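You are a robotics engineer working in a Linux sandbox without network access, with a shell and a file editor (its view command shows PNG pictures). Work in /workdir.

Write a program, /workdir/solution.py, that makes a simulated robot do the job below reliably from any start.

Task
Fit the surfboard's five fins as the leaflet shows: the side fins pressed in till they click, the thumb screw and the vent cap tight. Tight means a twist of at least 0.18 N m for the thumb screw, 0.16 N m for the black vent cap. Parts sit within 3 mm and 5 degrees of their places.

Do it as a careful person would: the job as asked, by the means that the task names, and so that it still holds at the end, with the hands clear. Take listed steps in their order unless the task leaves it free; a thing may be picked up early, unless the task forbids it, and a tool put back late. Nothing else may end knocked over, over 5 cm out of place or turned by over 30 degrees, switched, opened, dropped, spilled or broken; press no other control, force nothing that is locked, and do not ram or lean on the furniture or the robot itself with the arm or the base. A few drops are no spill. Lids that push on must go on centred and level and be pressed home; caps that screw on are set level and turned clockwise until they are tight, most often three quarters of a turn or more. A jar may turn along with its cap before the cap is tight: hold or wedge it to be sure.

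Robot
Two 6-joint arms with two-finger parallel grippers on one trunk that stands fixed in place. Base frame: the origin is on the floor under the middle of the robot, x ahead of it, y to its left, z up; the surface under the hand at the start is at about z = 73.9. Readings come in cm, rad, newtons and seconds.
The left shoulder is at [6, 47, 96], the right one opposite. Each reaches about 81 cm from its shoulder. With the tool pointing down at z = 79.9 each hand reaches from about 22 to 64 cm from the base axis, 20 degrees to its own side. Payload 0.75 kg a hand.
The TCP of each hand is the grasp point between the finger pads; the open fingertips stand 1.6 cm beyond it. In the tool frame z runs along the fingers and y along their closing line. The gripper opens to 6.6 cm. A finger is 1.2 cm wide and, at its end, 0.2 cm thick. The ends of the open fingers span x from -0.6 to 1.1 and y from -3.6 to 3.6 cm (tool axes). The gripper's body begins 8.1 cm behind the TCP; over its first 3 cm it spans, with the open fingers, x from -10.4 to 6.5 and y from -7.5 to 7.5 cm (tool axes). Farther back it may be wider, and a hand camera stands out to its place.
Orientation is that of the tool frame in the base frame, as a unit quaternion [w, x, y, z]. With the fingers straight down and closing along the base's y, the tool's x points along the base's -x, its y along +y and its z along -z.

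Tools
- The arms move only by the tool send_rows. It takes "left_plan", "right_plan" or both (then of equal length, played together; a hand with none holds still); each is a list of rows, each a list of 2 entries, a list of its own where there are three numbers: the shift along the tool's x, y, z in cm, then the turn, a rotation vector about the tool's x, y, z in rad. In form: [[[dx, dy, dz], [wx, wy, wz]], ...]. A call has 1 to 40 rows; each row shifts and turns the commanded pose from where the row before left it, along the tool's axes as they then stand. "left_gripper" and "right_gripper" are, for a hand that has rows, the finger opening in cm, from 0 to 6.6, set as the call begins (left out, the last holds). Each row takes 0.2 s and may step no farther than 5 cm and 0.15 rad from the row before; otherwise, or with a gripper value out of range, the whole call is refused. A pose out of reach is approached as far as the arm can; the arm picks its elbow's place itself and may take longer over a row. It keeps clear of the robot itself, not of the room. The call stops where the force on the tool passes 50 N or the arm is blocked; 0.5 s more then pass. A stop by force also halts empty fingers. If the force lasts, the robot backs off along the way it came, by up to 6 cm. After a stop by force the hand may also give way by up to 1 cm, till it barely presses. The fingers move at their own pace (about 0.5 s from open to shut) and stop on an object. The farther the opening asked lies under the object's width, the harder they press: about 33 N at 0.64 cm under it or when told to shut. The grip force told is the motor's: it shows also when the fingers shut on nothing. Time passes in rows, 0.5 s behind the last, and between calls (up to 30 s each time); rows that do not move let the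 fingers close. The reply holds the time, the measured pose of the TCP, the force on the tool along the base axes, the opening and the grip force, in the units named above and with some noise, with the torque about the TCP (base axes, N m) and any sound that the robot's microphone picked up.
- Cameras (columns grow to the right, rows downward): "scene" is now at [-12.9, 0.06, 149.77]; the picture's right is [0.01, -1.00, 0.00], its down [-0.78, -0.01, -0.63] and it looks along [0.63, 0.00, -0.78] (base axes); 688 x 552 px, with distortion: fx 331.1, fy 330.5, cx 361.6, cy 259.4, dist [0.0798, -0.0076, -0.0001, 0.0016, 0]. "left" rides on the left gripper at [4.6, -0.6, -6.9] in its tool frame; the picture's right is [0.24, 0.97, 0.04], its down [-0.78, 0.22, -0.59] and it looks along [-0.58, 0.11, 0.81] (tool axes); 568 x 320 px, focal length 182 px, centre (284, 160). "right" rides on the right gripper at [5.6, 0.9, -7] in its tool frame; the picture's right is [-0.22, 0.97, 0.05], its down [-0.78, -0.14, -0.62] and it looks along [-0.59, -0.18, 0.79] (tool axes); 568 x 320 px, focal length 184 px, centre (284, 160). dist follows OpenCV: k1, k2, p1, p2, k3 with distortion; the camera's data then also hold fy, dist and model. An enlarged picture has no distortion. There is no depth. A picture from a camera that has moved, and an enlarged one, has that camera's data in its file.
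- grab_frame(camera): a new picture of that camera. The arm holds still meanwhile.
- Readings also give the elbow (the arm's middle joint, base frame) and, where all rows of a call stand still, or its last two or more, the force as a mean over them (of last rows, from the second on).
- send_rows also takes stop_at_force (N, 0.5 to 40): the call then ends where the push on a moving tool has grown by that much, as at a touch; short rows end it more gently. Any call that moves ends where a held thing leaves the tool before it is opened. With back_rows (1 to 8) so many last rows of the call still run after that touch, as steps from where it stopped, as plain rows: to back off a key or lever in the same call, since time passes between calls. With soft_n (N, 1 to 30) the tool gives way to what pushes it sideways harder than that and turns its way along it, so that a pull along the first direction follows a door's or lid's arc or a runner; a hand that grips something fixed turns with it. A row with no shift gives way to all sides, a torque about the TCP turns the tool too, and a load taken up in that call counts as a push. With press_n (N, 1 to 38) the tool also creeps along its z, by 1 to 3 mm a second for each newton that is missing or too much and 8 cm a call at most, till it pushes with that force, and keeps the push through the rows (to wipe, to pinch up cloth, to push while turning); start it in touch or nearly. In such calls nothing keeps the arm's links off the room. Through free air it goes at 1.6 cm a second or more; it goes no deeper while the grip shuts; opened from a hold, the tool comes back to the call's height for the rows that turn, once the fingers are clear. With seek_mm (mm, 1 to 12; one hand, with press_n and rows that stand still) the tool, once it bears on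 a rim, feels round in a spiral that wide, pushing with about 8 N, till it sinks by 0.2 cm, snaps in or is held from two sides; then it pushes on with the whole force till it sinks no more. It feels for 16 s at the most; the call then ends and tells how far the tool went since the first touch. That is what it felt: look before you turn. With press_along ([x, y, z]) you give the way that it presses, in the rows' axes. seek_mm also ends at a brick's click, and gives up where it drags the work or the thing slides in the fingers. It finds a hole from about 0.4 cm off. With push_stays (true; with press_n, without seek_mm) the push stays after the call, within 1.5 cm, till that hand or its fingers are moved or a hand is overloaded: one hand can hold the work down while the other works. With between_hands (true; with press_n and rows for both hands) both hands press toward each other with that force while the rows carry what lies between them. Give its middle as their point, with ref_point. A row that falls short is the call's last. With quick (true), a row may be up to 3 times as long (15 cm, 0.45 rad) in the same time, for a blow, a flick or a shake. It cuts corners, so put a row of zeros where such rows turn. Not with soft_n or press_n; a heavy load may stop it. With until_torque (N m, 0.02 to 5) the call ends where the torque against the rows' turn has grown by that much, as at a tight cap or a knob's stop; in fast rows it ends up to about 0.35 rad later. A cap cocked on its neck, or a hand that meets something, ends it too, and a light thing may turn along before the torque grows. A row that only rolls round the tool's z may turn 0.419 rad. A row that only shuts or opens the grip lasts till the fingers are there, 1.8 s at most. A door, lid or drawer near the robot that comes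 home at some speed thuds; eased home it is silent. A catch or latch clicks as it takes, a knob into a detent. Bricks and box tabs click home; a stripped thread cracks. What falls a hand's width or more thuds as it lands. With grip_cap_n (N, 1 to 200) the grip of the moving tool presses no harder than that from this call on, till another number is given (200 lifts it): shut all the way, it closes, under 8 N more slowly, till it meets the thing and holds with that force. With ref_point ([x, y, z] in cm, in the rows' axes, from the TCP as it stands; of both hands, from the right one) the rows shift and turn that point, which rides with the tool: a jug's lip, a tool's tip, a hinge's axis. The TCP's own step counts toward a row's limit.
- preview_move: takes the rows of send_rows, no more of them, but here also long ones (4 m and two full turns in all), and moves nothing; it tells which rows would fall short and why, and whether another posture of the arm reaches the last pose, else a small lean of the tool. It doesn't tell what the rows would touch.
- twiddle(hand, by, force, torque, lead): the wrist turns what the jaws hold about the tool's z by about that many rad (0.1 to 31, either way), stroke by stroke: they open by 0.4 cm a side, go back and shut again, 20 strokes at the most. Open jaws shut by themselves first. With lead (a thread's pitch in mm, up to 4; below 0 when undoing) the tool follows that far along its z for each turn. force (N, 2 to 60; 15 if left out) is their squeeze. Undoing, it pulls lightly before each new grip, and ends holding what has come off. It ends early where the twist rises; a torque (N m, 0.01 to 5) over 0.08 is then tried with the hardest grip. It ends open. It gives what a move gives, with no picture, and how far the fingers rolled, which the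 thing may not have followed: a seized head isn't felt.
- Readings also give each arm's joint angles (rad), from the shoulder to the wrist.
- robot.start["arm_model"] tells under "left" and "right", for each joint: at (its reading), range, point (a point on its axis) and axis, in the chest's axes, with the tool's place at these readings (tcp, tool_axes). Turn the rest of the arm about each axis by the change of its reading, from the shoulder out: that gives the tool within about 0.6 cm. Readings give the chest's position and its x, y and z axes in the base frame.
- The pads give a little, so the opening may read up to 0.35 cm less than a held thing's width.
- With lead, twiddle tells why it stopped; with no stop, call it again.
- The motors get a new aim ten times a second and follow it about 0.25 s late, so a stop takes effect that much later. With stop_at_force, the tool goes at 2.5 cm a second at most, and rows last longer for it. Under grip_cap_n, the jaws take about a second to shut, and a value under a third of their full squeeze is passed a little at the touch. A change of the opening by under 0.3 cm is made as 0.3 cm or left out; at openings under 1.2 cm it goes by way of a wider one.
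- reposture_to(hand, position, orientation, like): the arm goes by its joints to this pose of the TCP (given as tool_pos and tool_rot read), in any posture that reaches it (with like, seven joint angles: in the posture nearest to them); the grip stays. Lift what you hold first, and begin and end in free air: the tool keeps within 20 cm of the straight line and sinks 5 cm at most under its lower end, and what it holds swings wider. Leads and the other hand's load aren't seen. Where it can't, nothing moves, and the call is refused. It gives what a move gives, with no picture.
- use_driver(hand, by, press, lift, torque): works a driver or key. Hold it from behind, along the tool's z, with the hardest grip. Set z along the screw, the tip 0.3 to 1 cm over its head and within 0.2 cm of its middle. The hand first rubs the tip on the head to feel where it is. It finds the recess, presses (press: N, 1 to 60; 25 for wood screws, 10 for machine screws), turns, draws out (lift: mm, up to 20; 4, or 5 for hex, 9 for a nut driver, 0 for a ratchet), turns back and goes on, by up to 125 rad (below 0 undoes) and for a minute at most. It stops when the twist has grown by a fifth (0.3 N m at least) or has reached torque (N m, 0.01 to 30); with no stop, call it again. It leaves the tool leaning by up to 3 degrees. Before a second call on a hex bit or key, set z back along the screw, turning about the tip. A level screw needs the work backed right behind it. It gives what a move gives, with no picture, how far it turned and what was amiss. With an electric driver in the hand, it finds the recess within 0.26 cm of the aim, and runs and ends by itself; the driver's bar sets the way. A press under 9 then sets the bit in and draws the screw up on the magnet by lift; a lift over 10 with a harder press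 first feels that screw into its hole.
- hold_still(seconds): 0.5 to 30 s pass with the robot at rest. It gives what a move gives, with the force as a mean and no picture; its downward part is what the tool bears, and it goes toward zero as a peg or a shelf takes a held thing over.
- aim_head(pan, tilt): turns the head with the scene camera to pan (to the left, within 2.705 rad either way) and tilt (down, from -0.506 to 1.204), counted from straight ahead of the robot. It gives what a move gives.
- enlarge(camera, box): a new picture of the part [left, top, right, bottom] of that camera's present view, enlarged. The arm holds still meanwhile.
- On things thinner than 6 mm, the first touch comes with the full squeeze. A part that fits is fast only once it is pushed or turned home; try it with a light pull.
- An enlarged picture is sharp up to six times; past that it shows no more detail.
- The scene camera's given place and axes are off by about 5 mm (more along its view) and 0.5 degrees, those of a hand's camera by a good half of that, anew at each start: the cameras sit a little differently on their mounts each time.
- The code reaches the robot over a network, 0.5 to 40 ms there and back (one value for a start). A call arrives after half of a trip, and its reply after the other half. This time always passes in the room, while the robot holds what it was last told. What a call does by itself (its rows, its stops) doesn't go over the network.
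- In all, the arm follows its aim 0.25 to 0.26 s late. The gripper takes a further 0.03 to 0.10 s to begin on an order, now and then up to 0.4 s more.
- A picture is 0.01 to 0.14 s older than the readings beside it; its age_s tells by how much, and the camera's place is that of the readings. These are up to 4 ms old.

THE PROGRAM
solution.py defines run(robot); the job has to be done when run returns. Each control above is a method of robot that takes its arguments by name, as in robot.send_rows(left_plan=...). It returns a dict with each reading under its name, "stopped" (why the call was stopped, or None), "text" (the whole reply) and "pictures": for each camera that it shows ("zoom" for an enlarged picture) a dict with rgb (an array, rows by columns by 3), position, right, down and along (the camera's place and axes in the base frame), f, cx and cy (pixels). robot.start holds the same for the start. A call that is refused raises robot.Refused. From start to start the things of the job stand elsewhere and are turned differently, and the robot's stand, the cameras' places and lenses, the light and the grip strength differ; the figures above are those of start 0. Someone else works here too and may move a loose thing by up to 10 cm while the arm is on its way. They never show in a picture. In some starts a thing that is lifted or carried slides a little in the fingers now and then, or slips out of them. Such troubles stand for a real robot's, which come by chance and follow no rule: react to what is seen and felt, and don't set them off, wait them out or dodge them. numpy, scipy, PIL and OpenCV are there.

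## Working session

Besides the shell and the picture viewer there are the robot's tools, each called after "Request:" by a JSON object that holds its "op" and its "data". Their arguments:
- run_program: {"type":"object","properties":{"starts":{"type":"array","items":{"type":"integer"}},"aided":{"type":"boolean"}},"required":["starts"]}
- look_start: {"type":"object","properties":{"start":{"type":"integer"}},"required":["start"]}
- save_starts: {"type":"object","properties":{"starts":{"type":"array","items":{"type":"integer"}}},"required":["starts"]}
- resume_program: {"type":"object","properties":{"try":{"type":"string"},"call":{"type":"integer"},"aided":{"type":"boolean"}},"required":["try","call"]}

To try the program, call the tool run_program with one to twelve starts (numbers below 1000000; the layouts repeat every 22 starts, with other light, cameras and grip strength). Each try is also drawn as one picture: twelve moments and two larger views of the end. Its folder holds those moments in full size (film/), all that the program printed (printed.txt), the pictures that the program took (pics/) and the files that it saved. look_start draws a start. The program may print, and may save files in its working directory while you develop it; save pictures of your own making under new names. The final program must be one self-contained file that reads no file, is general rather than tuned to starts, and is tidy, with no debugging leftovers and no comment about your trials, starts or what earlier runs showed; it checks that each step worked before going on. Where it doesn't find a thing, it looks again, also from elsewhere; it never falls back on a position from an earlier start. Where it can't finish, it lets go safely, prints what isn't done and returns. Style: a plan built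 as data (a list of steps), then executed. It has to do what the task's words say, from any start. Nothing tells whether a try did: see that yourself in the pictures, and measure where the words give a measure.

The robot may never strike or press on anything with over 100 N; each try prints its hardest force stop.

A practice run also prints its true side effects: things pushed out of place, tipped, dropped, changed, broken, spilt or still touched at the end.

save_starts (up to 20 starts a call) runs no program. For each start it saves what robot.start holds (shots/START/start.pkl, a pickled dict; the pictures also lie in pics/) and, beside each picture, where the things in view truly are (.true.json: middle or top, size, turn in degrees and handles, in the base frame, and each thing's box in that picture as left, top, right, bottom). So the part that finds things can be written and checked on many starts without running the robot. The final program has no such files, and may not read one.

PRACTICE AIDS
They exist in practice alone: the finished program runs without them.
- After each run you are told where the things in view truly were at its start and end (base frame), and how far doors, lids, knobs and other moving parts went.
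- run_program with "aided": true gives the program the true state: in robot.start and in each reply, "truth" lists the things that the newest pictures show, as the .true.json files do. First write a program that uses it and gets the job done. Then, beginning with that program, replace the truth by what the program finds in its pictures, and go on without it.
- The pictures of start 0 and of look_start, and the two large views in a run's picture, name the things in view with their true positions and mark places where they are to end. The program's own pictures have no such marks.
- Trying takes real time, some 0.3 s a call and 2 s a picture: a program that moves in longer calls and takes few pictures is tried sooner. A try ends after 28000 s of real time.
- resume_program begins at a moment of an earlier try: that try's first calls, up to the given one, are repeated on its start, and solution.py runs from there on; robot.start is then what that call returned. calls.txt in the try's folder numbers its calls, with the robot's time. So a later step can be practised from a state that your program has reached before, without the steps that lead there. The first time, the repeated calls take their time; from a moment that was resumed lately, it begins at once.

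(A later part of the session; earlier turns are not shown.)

```bash
cd /workdir && wc -l src/*.py && cat src/50_fins.py
```

```text
   78 src/10_geom.py
  303 src/20_arm.py
  154 src/30_picture.py
   44 src/35_board.py
  185 src/37_shapes.py
  214 src/40_rig.py
   93 src/45_part.py
  344 src/50_fins.py
  252 src/60_knobs.py
   57 src/70_plan.py
 1724 total
# ---------------------------------------------------------------- fins

def by_faces(grip):
    """Whether a grip, which is the hand's pose in the fin's frame, closes on the fin's faces or on its edges."""
    return abs(grip[1, 1]) > .7


def opening_for(grip):
    return 3.2 if by_faces(grip) else 4.4


def all_grips(shape):
    """Grips on the faces from all sides, and on the edges of the tip for a fin that lies flat."""
    spots = [shape.spot(*shares) for shares in ((.4, .76), (.03, .43), (-.2, .15), (.27, .15))]
    faces = [backed(hand_pose(spot, yaw, lean), .9) for spot in spots for yaw in (0, 180) for lean in range(15, 360, 20)]
    edges = [frame(turn(side * np.pi / 2 * X), shape.spot(.55, .875))
             @ backed(hand_pose((.1 - shape.thick / 2) * Z, flip - side * 35, lean), 1.65)
             for side in (1, -1) for flip in (0, 180) for lean in (0, 12, -12, 24, -24, 36, -36)]
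    return [grip for grip in faces + edges if clearance(grip, opening_for(grip), shape.points) > .25]


def apart(held, grip):
    """The distance between the hand that holds a fin and the one that comes to take it."""
    points = gripper_points(opening_for(grip))
    return min(clearance(backed(grip, back), opening_for(grip), carry(backed(held, gone), points))
               for back, gone in ((0, 0), (3, 0), (0, 3)))


class FinWork:
    """The right hand takes a fin out of the holder and passes it to the left, which fits it."""

    ROW = [("orange", -12), ("orange", -6), ("yellow", 0), ("yellow", 6), ("red", 12)]
    HOLDER_HEIGHT = 2.6

    def __init__(self, rig):
        self.rig, self.holder, self.slid = rig, None, 0
        self.fitted, self.clicks_before = {}, 0
        self.taken = None       # the fin that has left the holder and is not home yet

    def waiting(self):
        """The fins that are not in their boxes yet, with their poses in the holder; the last is next."""
        return [(Fin(name, self.rig.size, True), frame(place=self.rig.size * y * Y))
                for name, y in self.ROW[:len(self.ROW) - len(self.fitted)]]

    def standing(self):
        """The fins that stand in the holder or in their boxes, with their poses."""
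        waiting = self.waiting()[:-1 if self.taken else None]
        return [*((shape, self.holder @ seat) for shape, seat in waiting),
                *((shape, self.rig.seat(box)) for box, shape in self.fitted.items())]

    def obstacles(self):
        """Points all over the fins and their holder."""
        top = self.rig.size * grid((-7.5, -15), (7.5, 15), 0, 1.5).reshape(-1, 3)
        return np.concatenate([carry(self.holder, top), *(carry(pose, shape.filled()) for shape, pose in self.standing())])

    def find_holder(self):
        rig = self.rig
        places = grid((22, -38), (72, 22), rig.bench + self.HOLDER_HEIGHT * rig.size, .6).reshape(-1, 3)
        picture = rig.without_hands(rig.look("scene", np.r_[places - 8 * X, places + 15 * Z]))
        turns = turn(rad(np.arange(-150, -29, 4))[:, None] * Z)
        score, holder = search(self.waiting(), [picture], places[~rig.over_board(places, -2)], turns)[0]
        if score < .15:
            raise Missing("no fins are to be seen in the holder")
        self.holder = holder
        self.see_waiting(0)

    def see_waiting(self, index, arm=None):
        """The pose of a waiting fin, which must stand or lean near where the holder was last seen."""
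        shape, seat = self.waiting()[index]
        body = Body(shape, self.holder @ seat, (.6, .6, .15, .04, .005, .04))
        leaning = [body.pose @ frame(turn(lean * X)) for lean in (.17, -.17)]
        pose = self.rig.measure(body, "in the holder", arm, guesses=leaning)
        self.holder = upright(np.r_[pose[:2, 3], self.holder[2, 3]], yaw_of(pose)) @ inv(seat)
        return pose

    def find_fallen(self, shape, near):
        """The pose of a fin that has got loose near that place, however it stands or lies."""
        rig, middle = self.rig, frame(place=-shape.spot(.1, .35))
        places = np.reshape([grid(near[:2] - 17, near[:2] + 17, rig.bench + z, .6) for z in np.arange(.3, 17, .6)], (-1, 3))
        angles = [(yaw, side * roll, pitch) for yaw in range(0, 360, 10) for side in (1, -1)
                  for roll in (6, 25, 45, 65, 87) for pitch in ((-8, 6, 35, 70) if roll < 80 else (0,))]
        for arm in sorted(rig.arms.values(), key=lambda arm: norm(arm.shoulder - near)):
            rig.peer(arm, near)
            pictures = [rig.without_hands(rig.look(camera, places)) for camera in ("scene", arm.side)]
            for picture, (other, pose) in itertools.product(pictures, self.standing()):
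                picture.hide(carry(pose, other.points))
            shown = [sample(blurred(np.nan_to_num(shape.likeness(each.rgb), nan=.3), 6), each.project(places))
                     for each in pictures]
            likely = places[np.argsort(np.nan_to_num(shown).prod(0))[-1500:]]
            found = search([(shape, middle)], pictures, likely, Rotation.from_euler("ZXY", angles, True).as_matrix())
            try:
                return self.see_fallen(shape, arm, *(pose @ middle for _, pose in found[:8]))
            except Missing:
                continue
            finally:
                rig.park(arm)
        raise Missing(f"the {shape.title} is lost")

    def see_fallen(self, shape, arm, pose, *guesses):
        spread, least = ((1., .2), .55) if guesses else ((.3, .03), .42)
        return self.rig.measure(Body(shape, pose, spread), "where it fell", arm, (1.8, 1.2, .8, .5, .3, .15), least, guesses)

    def room(self, arm, hand, opening, obstacles):
        """The least distance (cm) from things and from the joints' ends as the hand comes up to that pose."""
        rig, hands = self.rig, [backed(hand, back) for back in (1, 3.5, 6)]
        points = np.concatenate([carry(each, gripper_points(opening)) for each in hands])
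        heights = points[:, 2] - np.where(rig.over_board(points, .5), rig.board[2, 3], rig.bench)
        return min(30 * arm.leeway(hand, hands[-1]), heights.min(), *(clearance(each, opening, obstacles) for each in hands))

    def way_out(self, shape, pose):
        """The fin's poses out of its slot, out from under the board, and up."""
        risen = shifted(pose if tilt_of(pose) > .3 else upright(pose[:3, 3], yaw_of(pose)), (shape.depth + .7) * Z)
        ways = turn(np.arange(8)[:, None] * np.pi / 4 * Z) @ self.rig.board[:3, 0]
        for drawn in (shifted(risen, by * way) for by in itertools.count() for way in ways):
            if risen[2, 3] > self.rig.board[2, 3] or not self.rig.over_board(carry(drawn, shape.points), 1.5).any():
                return [risen, drawn, shifted(drawn, 14 * Z)]

    def pick_grip(self, shape, pose, spare):
        """The right hand's leeway and pose at the tip of a fin that stands there."""
        hands = [pose @ backed(hand_pose(shape.spot(.4, .76), 180, lean), .9) for lean in (55, 60, 50, 65, 45, 70, 40)]
        return max(((min(.05, self.rig.right.leeway(hand, backed(hand, 5), spare=spare)), hand) for hand in hands),
                   key=lambda choice: choice[0])

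    def grasp(self, fin, arm, grip, see):
        """Take hold of the fin; see() gives its pose once the hand is near."""
        over = self.rig.bench + (30 if self.taken else 22)
        arm.travel(backed(fin.pose @ grip, 6), over, opening_for(grip))
        for back in (5, 0):
            fin.put(see())
            arm.move(backed(fin.pose @ grip, back), 1., within=.15)
        fin.clasp(arm)
        return fin

    def grasp_waiting(self, index):
        rig = self.rig
        fin = Part(rig, Fin(self.waiting()[index][0].name, rig.size), self.see_waiting(index))
        leeway, hand = self.pick_grip(fin.shape, fin.pose, .4)
        if leeway < 0:
            raise Trouble(f"the {fin.shape.title} is out of reach")
        return self.grasp(fin, rig.right, inv(fin.pose) @ hand, lambda: self.see_waiting(index, rig.right))

    def grasp_fallen(self, fin, wanted):
        """Take a fin that has got loose with the hand and the grip that lead most easily to the wanted one."""
        fin.put(self.find_fallen(fin.shape, fin.pose[:3, 3]))
        obstacles, best = self.obstacles(), (0, None, None)
        for arm, grip in itertools.product(self.rig.arms.values(), all_grips(fin.shape)):
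            hand = fin.pose @ grip
            worth = (1 if by_faces(grip) else .7 * grip[1, 2] ** 2) * (1 - .2 * hand[2, 2])
            room = min(1, self.room(arm, hand, opening_for(grip), obstacles))
            if room * worth > best[0]:
                ease, passes = self.passes(fin.shape, arm, grip, wanted)
                best = max(best, (min(room, ease) * worth * .8 ** len(passes), arm, grip), key=lambda choice: choice[0])
        _, arm, grip = best
        if arm is None:
            raise Trouble(f"the {fin.shape.title} lies out of reach")
        return self.grasp(fin, arm, grip, lambda: self.see_fallen(fin.shape, arm, fin.pose))

    def slide_holder(self, fin, by):
        """Slide the holder along its row by a fin that stands in it."""
        way = by * self.holder[:3, 1]
        fin.arm.move(shifted(fin.arm.pose(), way), .4)
        self.holder, self.slid = shifted(self.holder, way), self.slid + by

    def draw_near(self):
        """Bring the next fin within the right hand's reach."""
        arm, (shape, _), pose = self.rig.right, self.waiting()[-1], self.see_waiting(-1)
        if self.pick_grip(shape, pose, .9)[0] < 0:
            nearer = (by for by in range(12) if self.pick_grip(shape, shifted(pose, -by * pose[:3, 1]), 2.5)[0] > 0)
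            by = next(nearer, 12)
            handle = self.grasp_waiting(0)
            self.slide_holder(handle, -by)
            handle.release(opening_for(handle.seat))
            arm.move(backed(arm.pose(), 6), 1.)
            self.rig.park(arm)
            self.find_holder()

    def pick(self, wanted):
        """Lift the next fin out of the holder, or from where it has fallen."""
        if self.taken:
            fin = self.grasp_fallen(self.taken, wanted)
        else:
            self.find_holder()
            self.draw_near()
            fin = self.grasp_waiting(-1)
            if self.slid and len(self.waiting()) == 1:
                self.slide_holder(fin, -self.slid)
        self.rig.carried = self.taken = fin
        risen, drawn, high = map(fin.hand_for, self.way_out(fin.shape, fin.pose))
        fin.arm.move(risen, .4, within=.3)
        fin.arm.move(drawn, 1.)
        fin.arm.move(fin.arm.reachable(high), 2.)
        return fin

    @staticmethod
    def see_held(fin, viewer):
        spread = (.5, .1, .5, .015, .1, .015) if by_faces(fin.seat) else (.5, .1)
        fin.see_in_hand(viewer, spread, (1.8, 1.2, .8, .5, .3, .15))

    def passes(self, shape, arm, held, wanted):
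        """The room between the hands, and the grips by which they take the fin in turn till the left has it as wanted."""
        if arm is self.rig.right:
            return apart(held, wanted), [wanted]
        if norm(gap(held, wanted)[:3]) < 2 and norm(gap(held, wanted)[3:]) < .3:
            return np.inf, []
        choices = ((min(apart(held, grip), apart(grip, wanted)), [grip, wanted]) for grip in all_grips(shape) if by_faces(grip))
        return max(choices, key=lambda choice: choice[0])

    def meeting(self, fin, grip):
        """The fin's pose between the hands, in which each comes at it from its own side."""
        rig, obstacles = self.rig, self.obstacles()
        grips = {fin.arm: inv(fin.seat), rig.other(fin.arm): grip}
        poses = []
        for height, ahead in itertools.product((18.5, 24, 30), (0, .3, .6)):
            ways = unit(np.array([(ahead, -.57, -.82), (ahead, .82, -.57)]))
            axes = Rotation.align_vectors(ways, [grips[rig.left][:3, 2], grips[rig.right][:3, 2]])[0].as_matrix()
            middle = fin.shape.spot(0, .45)
            poses.append(frame(axes, (37, 6, rig.bench + height) + middle) @ frame(place=-middle))
        return max(poses, key=lambda pose: min(2, *(self.room(arm, pose @ each, 3, obstacles) for arm, each in grips.items())))

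    def hand_over(self, fin, grip):
        rig, giver, taker = self.rig, fin.arm, self.rig.other(fin.arm)
        meeting = self.meeting(fin, grip)
        giver.move(fin.hand_for(meeting), 2.)
        taker.travel(backed(meeting @ grip, 10), rig.bench + 29, opening_for(grip))
        self.see_held(fin, taker)
        taker.move(backed(fin.pose @ grip, 6), 1., within=.2)
        taker.move(fin.pose @ grip, 1.)
        self.see_held(fin, taker)
        taker.move(fin.pose @ grip, .5, within=.12)
        opening = opening_for(fin.seat)
        fin.clasp(taker)
        giver.grip(opening)
        giver.move(backed(giver.pose(), 7), 1.5)
        rig.park(giver)

    def lean_needed(self, pose, grip):
        """The least tilt of the fin toward the robot with which the left hand gets it to the pose."""
        for tilt in rad(np.arange(0, 25, .5)):
            hand = pose @ frame(turn(X * tilt)) @ grip
            if self.rig.left.leeway(hand, shifted(hand, 2.5 * Z)) > 0:
                break
        return tilt

    def grip_for(self, shape, box):
        grips = [backed(hand_pose(shape.spot(.03, .43), 0, lean), .9) for lean in (35, 30, 40, 45, 50)]
        return min(grips, key=lambda grip: self.lean_needed(self.rig.seat(box), grip))

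    def mouth(self, fin, box):
        """The pose in which the held fin's tab meets its slot."""
        seat = self.rig.seat(box)
        return seat @ frame(turn(X * self.lean_needed(seat, inv(fin.seat)))) @ frame(place=fin.shape.depth * Z)

    def set_in(self, fin, box):
        """Bring the tab over its slot and feel it in; if one end catches, try again nearer the other."""
        rig, arm, along = self.rig, self.rig.left, 0
        hand = fin.hand_for(self.mouth(fin, box))
        arm.travel(shifted(hand, 2 * Z), hand[2, 3] + 15 * rig.size)
        self.see_held(fin, arm)
        for spread in (.2, .3, .4):
            arm.move(fin.hand_for(shifted(self.mouth(fin, box), .9 * Z)), .5, within=.12)
            self.see_held(fin, arm)
            mouth = self.mouth(fin, box) @ frame(place=along * X)
            arm.move(fin.hand_for(shifted(mouth, .3 * Z)), .5, within=.08)
            if fin.feel_in(mouth, .45, spread):
                fin.sink(mouth, fin.shape.depth + .2)
                self.see_held(fin, arm)
                pitch = gap(mouth, fin.pose)[3:] @ mouth[:3, 1]
                if self.clicked or (abs(pitch) < rad(3) and fin.depth(mouth) > .6):
                    return mouth
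                along += np.clip(3 * pitch, -.15, .15)
            fin.lift_off(mouth, .9)
        raise Trouble(f"the {fin.shape.title} does not go into its box")

    @property
    def clicked(self):
        return self.rig.link.clicks > self.clicks_before

    def let_stand(self, fin, box):
        """Let go of the fin in its slot; one that leans is nudged upright with the open fingers."""
        arm, seat = self.rig.left, self.rig.seat(box)
        hand, leans = arm.pose(), tilt_of(fin.pose) > .03
        between = carry(shifted(seat, (fin.pose - seat)[2, 3] * Z) @ inv(fin.seat), Z)
        opening = opening_for(fin.seat)
        fin.release(1.7)
        if leans:
            turns = (turn(seat[:3, 0] * more) @ hand[:3, :3] for more in rad(np.arange(0, 15, .5)))
            goals = (frame(axes, between - axes[:, 2]) for axes in turns)
            arm.move(next((goal for goal in goals if arm.leeway(goal) > 0), hand), .2, within=.12)
        arm.grip(opening)
        back = np.cross(seat[:3, 1], np.cross(seat[:3, 1], arm.pose()[:3, 2]))
        arm.move(arm.reachable(shifted(arm.pose(), 7 * back), 0), 1.)

    def insert(self, box):
        """Bring the next fin and stand it in its box."""
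        rig, (shape, _) = self.rig, self.waiting()[-1]
        wanted = self.grip_for(shape, box)
        fin = rig.carried or self.pick(wanted)
        if not by_faces(fin.seat):
            self.see_held(fin, fin.arm)
        for grip in self.passes(fin.shape, fin.arm, inv(fin.seat), wanted)[1]:
            self.hand_over(fin, grip)
        self.clicks_before = rig.link.clicks
        mouth = self.set_in(fin, box)
        for force in (5,) if box == "centre" or tilt_of(mouth) > .03 else (5, 10, 15, 20):
            if not self.clicked:
                fin.bear(mouth, force, .1)
        self.let_stand(fin, box)
        self.fitted[box] = shape

    def misfit(self, shape, box):
        """The nudge by which the fin in the box is off its place, or None if none stands there."""
        body = Body(shape, self.rig.seat(box), (.1, .03, .5, .03, .05, .01))
        with contextlib.suppress(Missing):
            return gap(body.expected, self.rig.measure(body, "in its box", None, (1.2, .8, .5, .3, .15)))

    def press_on_top(self, shape, box, forces):
        """Press the fin down with the shut fingers on its edge above the tab, till it clicks."""
        arm, seat, spot = self.rig.left, self.rig.seat(box), shape.spot(.14, .805)
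        hands = [seat @ hand_pose(spot, -90, -lean) @ frame(place=(-.3, 0, -1.65)) for lean in range(40)]
        hand = max(hands, key=lambda each: min(.08, arm.leeway(each, shifted(each, 3 * Z))))
        arm.travel(shifted(hand, 3 * Z), hand[2, 3] + 5, 0)
        arm.move(shifted(hand, .9 * Z), .5, within=.08)
        for force in (0, 0, 1, 2, *forces):
            if not self.clicked:
                arm.bear([shifted(hand, (arm.pose()[2, 3] - hand[2, 3] - .2) * Z)], force, carry(seat, spot))
        arm.relax()
        arm.move(shifted(hand, 3 * Z), 1.)

    def press_home(self, box, clicks):
        """Make sure that the fin is all the way in and, if its box has a catch, that this has clicked."""
        shape, forces = self.fitted[box], range(5, 36 if clicks else 16, 5)
        for again in (False, True):
            if again or (clicks and not self.clicked):
                self.clicks_before = self.rig.link.clicks
                self.press_on_top(shape, box, forces)
            self.rig.park(self.rig.left)
            miss = self.misfit(shape, box)
            if miss is None:
                raise Missing(f"the {shape.title} does not stand in its box")
            if norm(miss[:3]) < .3 and norm(miss[3:]) < rad(4) and (self.clicked or again or not clicks):
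                return
        raise Trouble(f"the {shape.title} is not home")
```

```bash
cd /workdir && cat src/10_geom.py src/20_arm.py
```

```text
import contextlib
import itertools

import cv2
import numpy as np
from scipy.optimize import least_squares
from scipy.spatial.transform import Rotation

inv, norm, rad = np.linalg.inv, np.linalg.norm, np.radians
X, Y, Z = np.eye(3)


class Trouble(Exception):
    """A step did not work."""


class Missing(Trouble):
    """A thing is not where it was looked for."""


# ---------------------------------------------------------------- geometry

def turn(vector):
    return Rotation.from_rotvec(vector).as_matrix()


def frame(axes=np.eye(3), place=(0, 0, 0)):
    pose = np.eye(4)
    pose[:3, :3], pose[:3, 3] = axes, place
    return pose


def carry(pose, points):
    return np.asarray(points, float) @ pose[:3, :3].T + pose[:3, 3]


def shifted(pose, by):
    return frame(pose[:3, :3], pose[:3, 3] + by)


def nudged(pose, by):
    """The pose shifted by by[:3] and turned about its own origin by by[3:]."""
    return frame(turn(by[3:]) @ pose[:3, :3], pose[:3, 3] + by[:3])


def gap(start, goal):
    """The nudge that takes start to goal."""
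    spin = Rotation.from_matrix(goal[:3, :3] @ start[:3, :3].T).as_rotvec()
    return np.r_[goal[:3, 3] - start[:3, 3], spin]


def unit(vectors):
    return vectors / (norm(vectors, axis=-1, keepdims=True) + 1e-12)


def upright(place, yaw):
    return frame(turn(Z * yaw), place)


def yaw_of(pose):
    return np.arctan2(pose[1, 0], pose[0, 0])


def tilt_of(pose):
    return np.arccos(np.clip(pose[2, 2], -1, 1))


def hand_pose(place, yaw=0, lean=0, side=0):
    """Fingers down with the tool's x along yaw, then leant toward its x and y (degrees)."""
    down = np.diag([1., -1, -1])
    return frame(turn(Z * rad(yaw)) @ down @ turn(Y * rad(lean)) @ turn(-X * rad(side)), place)


def backed(pose, by):
    """The hand's pose drawn back along its fingers."""
    return shifted(pose, -by * pose[:3, 2])


# ---------------------------------------------------------------- the arms

def about(axis, angle):
    c, s = np.cos(angle), np.sin(angle)
    i, j = (axis + 1) % 3, (axis + 2) % 3
    axes = np.eye(3)
    axes[i, i], axes[i, j], axes[j, i], axes[j, j] = c, -s, s, c
    return axes


def gripper_lofts(opening):
    """Fingers, rail, body, camera mount and camera, each between two sections: x from, x to, y from, y to, z."""
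    half = opening / 2
    finger = np.array([(-.25, .9, half - .03, half + .2, 1.7), (-2.8, 2.5, half + .5, half + 2.8, -4.6),
                       (-2.2, 2.6, half + .5, half + 2.8, -7.3)])
    other = finger[:, [0, 1, 3, 2, 4]] * (1, 1, -1, -1, 1)
    return np.array([finger[:2], other[:2], finger[1:], other[1:],
                     [(-2, 2, -7.5, 7.5, -7.3), (-2.5, 2.5, -7.5, 7.5, -10.3)],
                     [(-4, 3, -3, 3, -8.3), (-3.3, 3.3, -3.3, 3.3, -26)],
                     [(-10.4, -9, -2.2, 2.2, -9), (-11.4, -4, -2.2, 2.2, -12.5)],
                     [(4.5, 6.5, -2, 2, -6.8), (2, 6.5, -2, 2, -9.4)]])


def corners(loft):
    return np.array([(x, y, z) for x0, x1, y0, y1, z in np.linspace(*loft, 3) for x in (x0, x1) for y in (y0, y1)])


def gripper_points(opening):
    """Points all over the gripper."""
    return np.array([(x, y, z) for loft in gripper_lofts(opening) for x0, x1, y0, y1, z in np.linspace(*loft, 4)
                     for x in np.linspace(x0, x1, 3) for y in np.linspace(y0, y1, 3)])


def clearance(hand, opening, points):
    """The distance from the gripper at that pose to the nearest point; below 0 where one is inside."""
    points, least = carry(inv(hand), points), np.inf
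    for front, back in gripper_lofts(opening):
        x0, x1, y0, y1 = (np.interp(points[:, 2], (back[4], front[4]), ends) for ends in zip(back[:4], front[:4]))
        beyond = np.array([np.maximum(low - values, values - high)
                           for values, low, high in zip(points.T, (x0, y0, back[4]), (x1, y1, front[4]))])
        least = min(least, (norm(np.maximum(beyond, 0), axis=0) + np.minimum(beyond.max(0), 0)).min())
    return least


class Arm:
    """Kinematics, calibration and motion of one arm. Poses are true ones unless called read."""

    JOINTS = [0, 1, 3, 4, 5, 6]
    PLAY = np.array([3, 13, 9, 4.5, 4, 3]) * 1e-3     # a command leads its joint by this
    END_MARGIN = np.array([.1, .075, .24, .12, .1, .12])
    STIFFNESS = np.array([230, 250, 230, 80, 100, 20])  # N m for each rad
    STILL = [[0, 0, 0], [0, 0, 0]]

    def __init__(self, link, side):
        self.link, self.side = link, side
        model = link.robot.start["arm_model"][side]
        chest = np.array(link.robot.start["chest position"])
        points = np.array(model["point"])[self.JOINTS] + chest
        upper = points[2] - points[1]
        self.shoulder, self.sign = points[1], np.sign(model["axis"][0][2])
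        self.upper, self.fore = norm(upper), norm(points[4] - points[2])
        self.hand = norm(model["tcp"] + chest - points[4])
        outward = about(2, self.sign * model["at"][0]) @ X
        self.crook = np.arctan2(upper @ outward, upper[2]) - model["at"][1]
        low, high = np.array(model["range"])[self.JOINTS].T
        self.low, self.high = low + self.END_MARGIN, high - self.END_MARGIN
        self.low[1] = -.7               # farther back the upper arm meets the robot's stand
        self.offset, self.flex = np.zeros(6), np.zeros(6)
        self.eye = inv(self.read_pose()) @ Picture(side, link.robot.start["pictures"][side]).pose
        self.local = np.zeros(6)        # what the last look near here found amiss
        self.command = self.joints()    # the commanded joint angles, which lead the read ones
        self.load = np.zeros(6)         # the part of that lead which presses on something
        self.play = self.PLAY           # as learnt so far
        self.slid = np.zeros(6)         # the way in which each joint last moved slowly

    def reading(self, name):
        return self.link.state[f"{self.side}_{name}"]

    def read_pose(self):
        w, x, y, z = self.reading("tool_rot")
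        return frame(Rotation.from_quat([x, y, z, w]).as_matrix(), self.reading("tool_pos"))

    def joints(self):
        pose = self.read_pose()
        angles = np.array(self.reading("joint angles"))[self.JOINTS]
        weights = np.repeat([1 / .02, 1 / .0006], 3)
        slope = self.jacobian(angles) * weights[:, None]
        miss = gap(self.forward(angles), pose) * weights
        return angles + np.linalg.solve(slope.T @ slope + np.eye(6) / .001 ** 2, slope.T @ miss)

    def chain(self, q):
        """The tool's pose, and a point and the direction of each joint's axis."""
        waist = about(2, self.sign * q[0])
        fore = waist @ about(1, q[1] + q[2])
        rolled = fore @ about(2, self.sign * q[3])
        hand = rolled @ about(1, q[4]) @ about(2, self.sign * q[5])
        elbow = self.shoulder + waist @ about(1, q[1] + self.crook) @ Z * self.upper
        wrist = elbow + fore[:, 2] * self.fore
        points = np.array([self.shoulder, self.shoulder, elbow, wrist, wrist, wrist])
        axes = np.array([self.sign * Z, waist[:, 1], waist[:, 1], self.sign * fore[:, 2],
                         rolled[:, 1], self.sign * hand[:, 2]])
        return frame(hand, wrist + hand[:, 2] * self.hand), points, axes

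    def forward(self, q):
        return self.chain(q)[0]

    def jacobian(self, q):
        tool, points, axes = self.chain(q)
        return np.r_[np.cross(axes, tool[:3, 3] - points).T, axes.T]

    def weight_torques(self, q):
        """Rough torques (N m) that the links' weight puts on the joints."""
        tool, points, axes = self.chain(q)
        shoulder, elbow, wrist = points[1:4]
        middles = np.array([.3 * shoulder + .7 * elbow, .37 * elbow + .63 * wrist,
                            .48 * wrist + .52 * tool[:3, 3] - tool[:3, 0]])
        borne = np.array([[1, 1, 1]] * 2 + [[0, 1, 1]] + [[0, 0, 1]] * 3) * [.8, .73, .72]
        moments = borne @ middles - borne.sum(1)[:, None] * points
        return .0981 * (moments[:, 0] * axes[:, 1] - moments[:, 1] * axes[:, 0])

    def inverse(self, pose):
        """Joint angles for a pose, elbow up; a pose beyond reach gives the stretched arm."""
        wrist = pose[:3, 3] - pose[:3, 2] * self.hand - self.shoulder
        heading = np.arctan2(wrist[1], wrist[0])
        cosine = (wrist @ wrist - self.upper ** 2 - self.fore ** 2) / (2 * self.upper * self.fore)
        bend = np.arccos(np.clip(cosine, -1, 1))
        slope = np.arctan2(norm(wrist[:2]), wrist[2]) - np.arctan2(
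            self.fore * np.sin(bend), self.upper + self.fore * np.cos(bend))
        rest = (about(2, heading) @ about(1, slope + bend)).T @ pose[:3, :3]
        return np.array([self.sign * heading, slope - self.crook, bend + self.crook,
                         self.sign * np.arctan2(rest[1, 2], rest[0, 2]),
                         np.arccos(np.clip(rest[2, 2], -1, 1)),
                         self.sign * np.arctan2(rest[2, 1], -rest[2, 0])])

    def hidden(self, q):
        """By how much the joints truly stand beyond their readings."""
        return self.offset + self.flex * self.weight_torques(q)

    def pose(self):
        q = self.joints()
        return nudged(self.forward(q + self.hidden(q)), self.local)

    def joints_for(self, pose):
        q = self.inverse(nudged(pose, -self.local))
        return q - self.hidden(q)

    def outward(self, pose):
        return unit((pose[:3, 3] - self.hand * pose[:3, 2] - self.shoulder) * [1, 1, 0])

    def leeway(self, *poses, spare=.5):
        """The least angle left to any joint's end at the poses, moved spare cm outward; below 0 is out of reach."""
        q = np.array([self.joints_for(shifted(pose, spare * self.outward(pose))) for pose in poses])
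        return min((q - self.low).min(), (self.high - q).min(), q[:, 4].min() - .15)

    def reachable(self, pose, leeway=.05, spare=.5, most=25.):
        """The pose, drawn toward the shoulder as far as is needed to reach it."""
        nearer = (shifted(pose, -by * self.outward(pose)) for by in most * np.linspace(0, 1, 30) ** 2)
        return next((each for each in nearer if self.leeway(each, spare=spare) > leeway), pose)

    def line_to(self, start, goal, count=40):
        """The joint angles along a straight line, or None if the arm cannot follow it."""
        way = gap(start, goal)
        path = np.array([self.joints_for(nudged(start, way * share)) for share in np.linspace(0, 1, count)])
        allowed = np.clip(path, self.low, self.high)
        beyond = abs(path - allowed).max(1)
        if beyond.max() < max(beyond[0], beyond[-1]) + .01 and abs(np.diff(path, axis=0)).max() < 1:
            return allowed

    def path_to(self, goal, step):
        """Joint angles row by row, easing in and out: along a straight line if the arm can follow one."""
        path = self.line_to(self.pose(), goal)
        if path is None:
            path = np.linspace(self.joints(), np.clip(self.joints_for(goal), self.low, self.high), 10)
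        ways = np.array([gap(*pair) for pair in itertools.pairwise(map(self.forward, path))])
        efforts = norm(ways[:, :3], axis=1), 28 * norm(ways[:, 3:], axis=1), 14 * abs(np.diff(path, axis=0)).max(1)
        lengths = np.r_[0, np.cumsum(np.max(efforts, 0) + 1e-9)] / step
        rows = np.arange(1, np.ceil(lengths[-1] + 2 * min(1, lengths[-1] / 3)) + 1)
        pace = np.minimum(np.minimum(rows, rows[::-1]), 3)
        return np.array([np.interp(lengths[-1] * np.cumsum(pace) / pace.sum(), lengths, q) for q in path.T]).T

    def drive(self, commands, grip=None, **options):
        """Send rows that take the commanded joint angles through commands; tell whether all ran."""
        commands = [self.command, *np.clip(commands, self.low - .01, self.high + .01)]
        rows = []
        for before, after in itertools.pairwise(map(self.forward, commands)):
            way = gap(before, after)
            count = int(max(norm(way[:3]) / 4.8, norm(way[3:]) / .145)) + 1
            for k in range(count):
                axes = nudged(before, way * k / count)[:3, :3]
                rows.append((way.reshape(2, 3) @ axes / count).tolist())
        if grip is not None:
            options[f"{self.side}_gripper"] = float(grip)
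        for k in range(0, len(rows), 40):
            reply = self.link.act("send_rows", **{f"{self.side}_plan": rows[k:k + 40]}, **options)
            stopped = reply["stopped"] or ""
            if stopped or "out of reach" in reply["text"]:
                self.command, self.load = self.joints(), np.zeros(6)
                if "left the tool" in stopped:
                    raise Trouble(f"something has slipped out of the {self.side} hand")
                if stopped and "torque" not in stopped:
                    raise Trouble(f"the {self.side} arm has met something")
                return False
        self.command = commands[-1]
        return True

    def follow(self, path, grip=None, load=None):
        """Take the read joint angles through path, leading each joint by what its friction needs.

        load is a further lead that makes the tool press. In free air a joint that has moved
        slowly is taken to lead by just its play, and one that has turned back tells that play."""
        first, free = self.joints(), load is None and not self.load.any()
        lead = self.command - first if free else np.clip(self.command - first - self.load, -self.play, self.play)
        path = [*path, *[path[-1]] * (0 if free else 3 - len(path))]
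        loads = np.linspace(self.load, np.zeros(6) if load is None else load, 4)
        commands, ways = [], np.zeros(6)
        for k, (before, q) in enumerate(itertools.pairwise([first, *path])):
            way = np.sign(q - before) * (abs(q - before) * len(path) > .0008)
            lead = np.where(way, way * np.clip(way * lead, self.play, 1.5 * self.play), lead)
            ways = np.where(way, way, ways)
            commands.append(q + lead + loads[min(k + 1, 3)])
        self.load = loads[-1]
        done = self.drive(commands, grip)
        last = self.joints()
        moved, lead = last - first, self.command - last
        slid = ways * (done & free & (ways * moved > .001) & (abs(moved).max() < .04 * len(path)))
        learnt = self.play + .15 * (slid * self.slid < 0) * (slid * lead - self.play)
        self.play = np.clip(learnt, self.PLAY / 3, self.PLAY * 3)
        self.slid = np.where(abs(moved) > .001, slid, self.slid)
        lead = np.where(slid, (lead + slid * self.play) / 2, lead)
        self.command = last + (np.clip(lead, -self.play, self.play) if free and abs(moved).max() > .1 else lead)
        return done

    def move(self, goal, step=3., grip=None, within=None):
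        """Move through free air; with within (cm), correct till the tool is that close."""
        goal = self.reachable(goal, 0, 0, 1.5)
        done = self.follow(self.path_to(goal, step), grip)
        for _ in range(5 if within else 0):
            miss = gap(self.pose(), goal)
            if not done or max(norm(miss[:3]), 6 * norm(miss[3:])) < within:
                break
            done = self.move(goal, .5)
        return done

    def travel(self, goal, over, grip=None, step=3.):
        """Go to goal by way of that height."""
        for pose in (self.pose(), goal):
            if pose[2, 3] < over - 1:
                self.move(self.reachable(shifted(pose, Z * (over - pose[2, 3])), 0), step)
        self.local = np.zeros(6)
        return self.move(goal, min(step, 2.), grip)

    def bear(self, goals, force, point):
        """Move through the poses while bearing down with that force at the point."""
        q = self.joints()
        q += self.hidden(q)
        wrench = np.r_[-Z, np.cross(point - self.forward(q)[:3, 3], -Z)] * force / 100
        path = np.clip([self.joints_for(goal) for goal in goals], self.low, self.high)
        return self.follow(path, load=self.jacobian(q).T @ wrench / self.STIFFNESS)

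    def roll_to(self, angle, pivot, step=.14, rest=0, **options):
        """Turn the last joint to the angle, round a point given in the tool frame, then rest for some rows."""
        start, middle = self.command, carry(self.forward(self.command), pivot)
        rolled = np.linspace(start, np.r_[start[:5], angle], int(abs(angle - start[5]) / step) + 2)[1:]
        commands = [self.inverse(shifted(pose, middle - carry(pose, pivot))) for pose in map(self.forward, rolled)]
        return self.drive(commands + commands[-1:] * rest, **options)

    def relax(self, force=0):
        """Stop pressing, all but that force downward."""
        q, self.load = self.joints(), np.zeros(6)
        self.drive(np.linspace(self.command, q - force / 100 * self.jacobian(q)[2] / self.STIFFNESS, 4)[1:])

    def grip(self, width):
        """Set the opening and tell what it comes to."""
        self.link.act("send_rows", **{f"{self.side}_plan": [self.STILL] * 4,
                                      f"{self.side}_gripper": float(width)})
        return self.reading("width")


class Link:
    """The robot, its newest readings and the number of clicks it has heard."""

    def __init__(self, robot):
        self.robot, self.state, self.clicks = robot, dict(robot.start), 0

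    def call(self, control, **arguments):
        try:
            reply = getattr(self.robot, control)(**arguments)
        except self.robot.Refused as refusal:
            raise Trouble(f"{control} was refused: {refusal}") from refusal
        self.clicks += "snap" in reply["text"] or "click" in reply["text"]
        return reply

    def act(self, control, **arguments):
        reply = self.call(control, **arguments)
        self.state.update(reply)
        return reply

    def picture(self, camera, box=None):
        if box is None:
            return Picture(camera, self.call("grab_frame", camera=camera)["pictures"][camera])
        return Picture(camera, self.call("enlarge", camera=camera, box=box)["pictures"]["zoom"])
```

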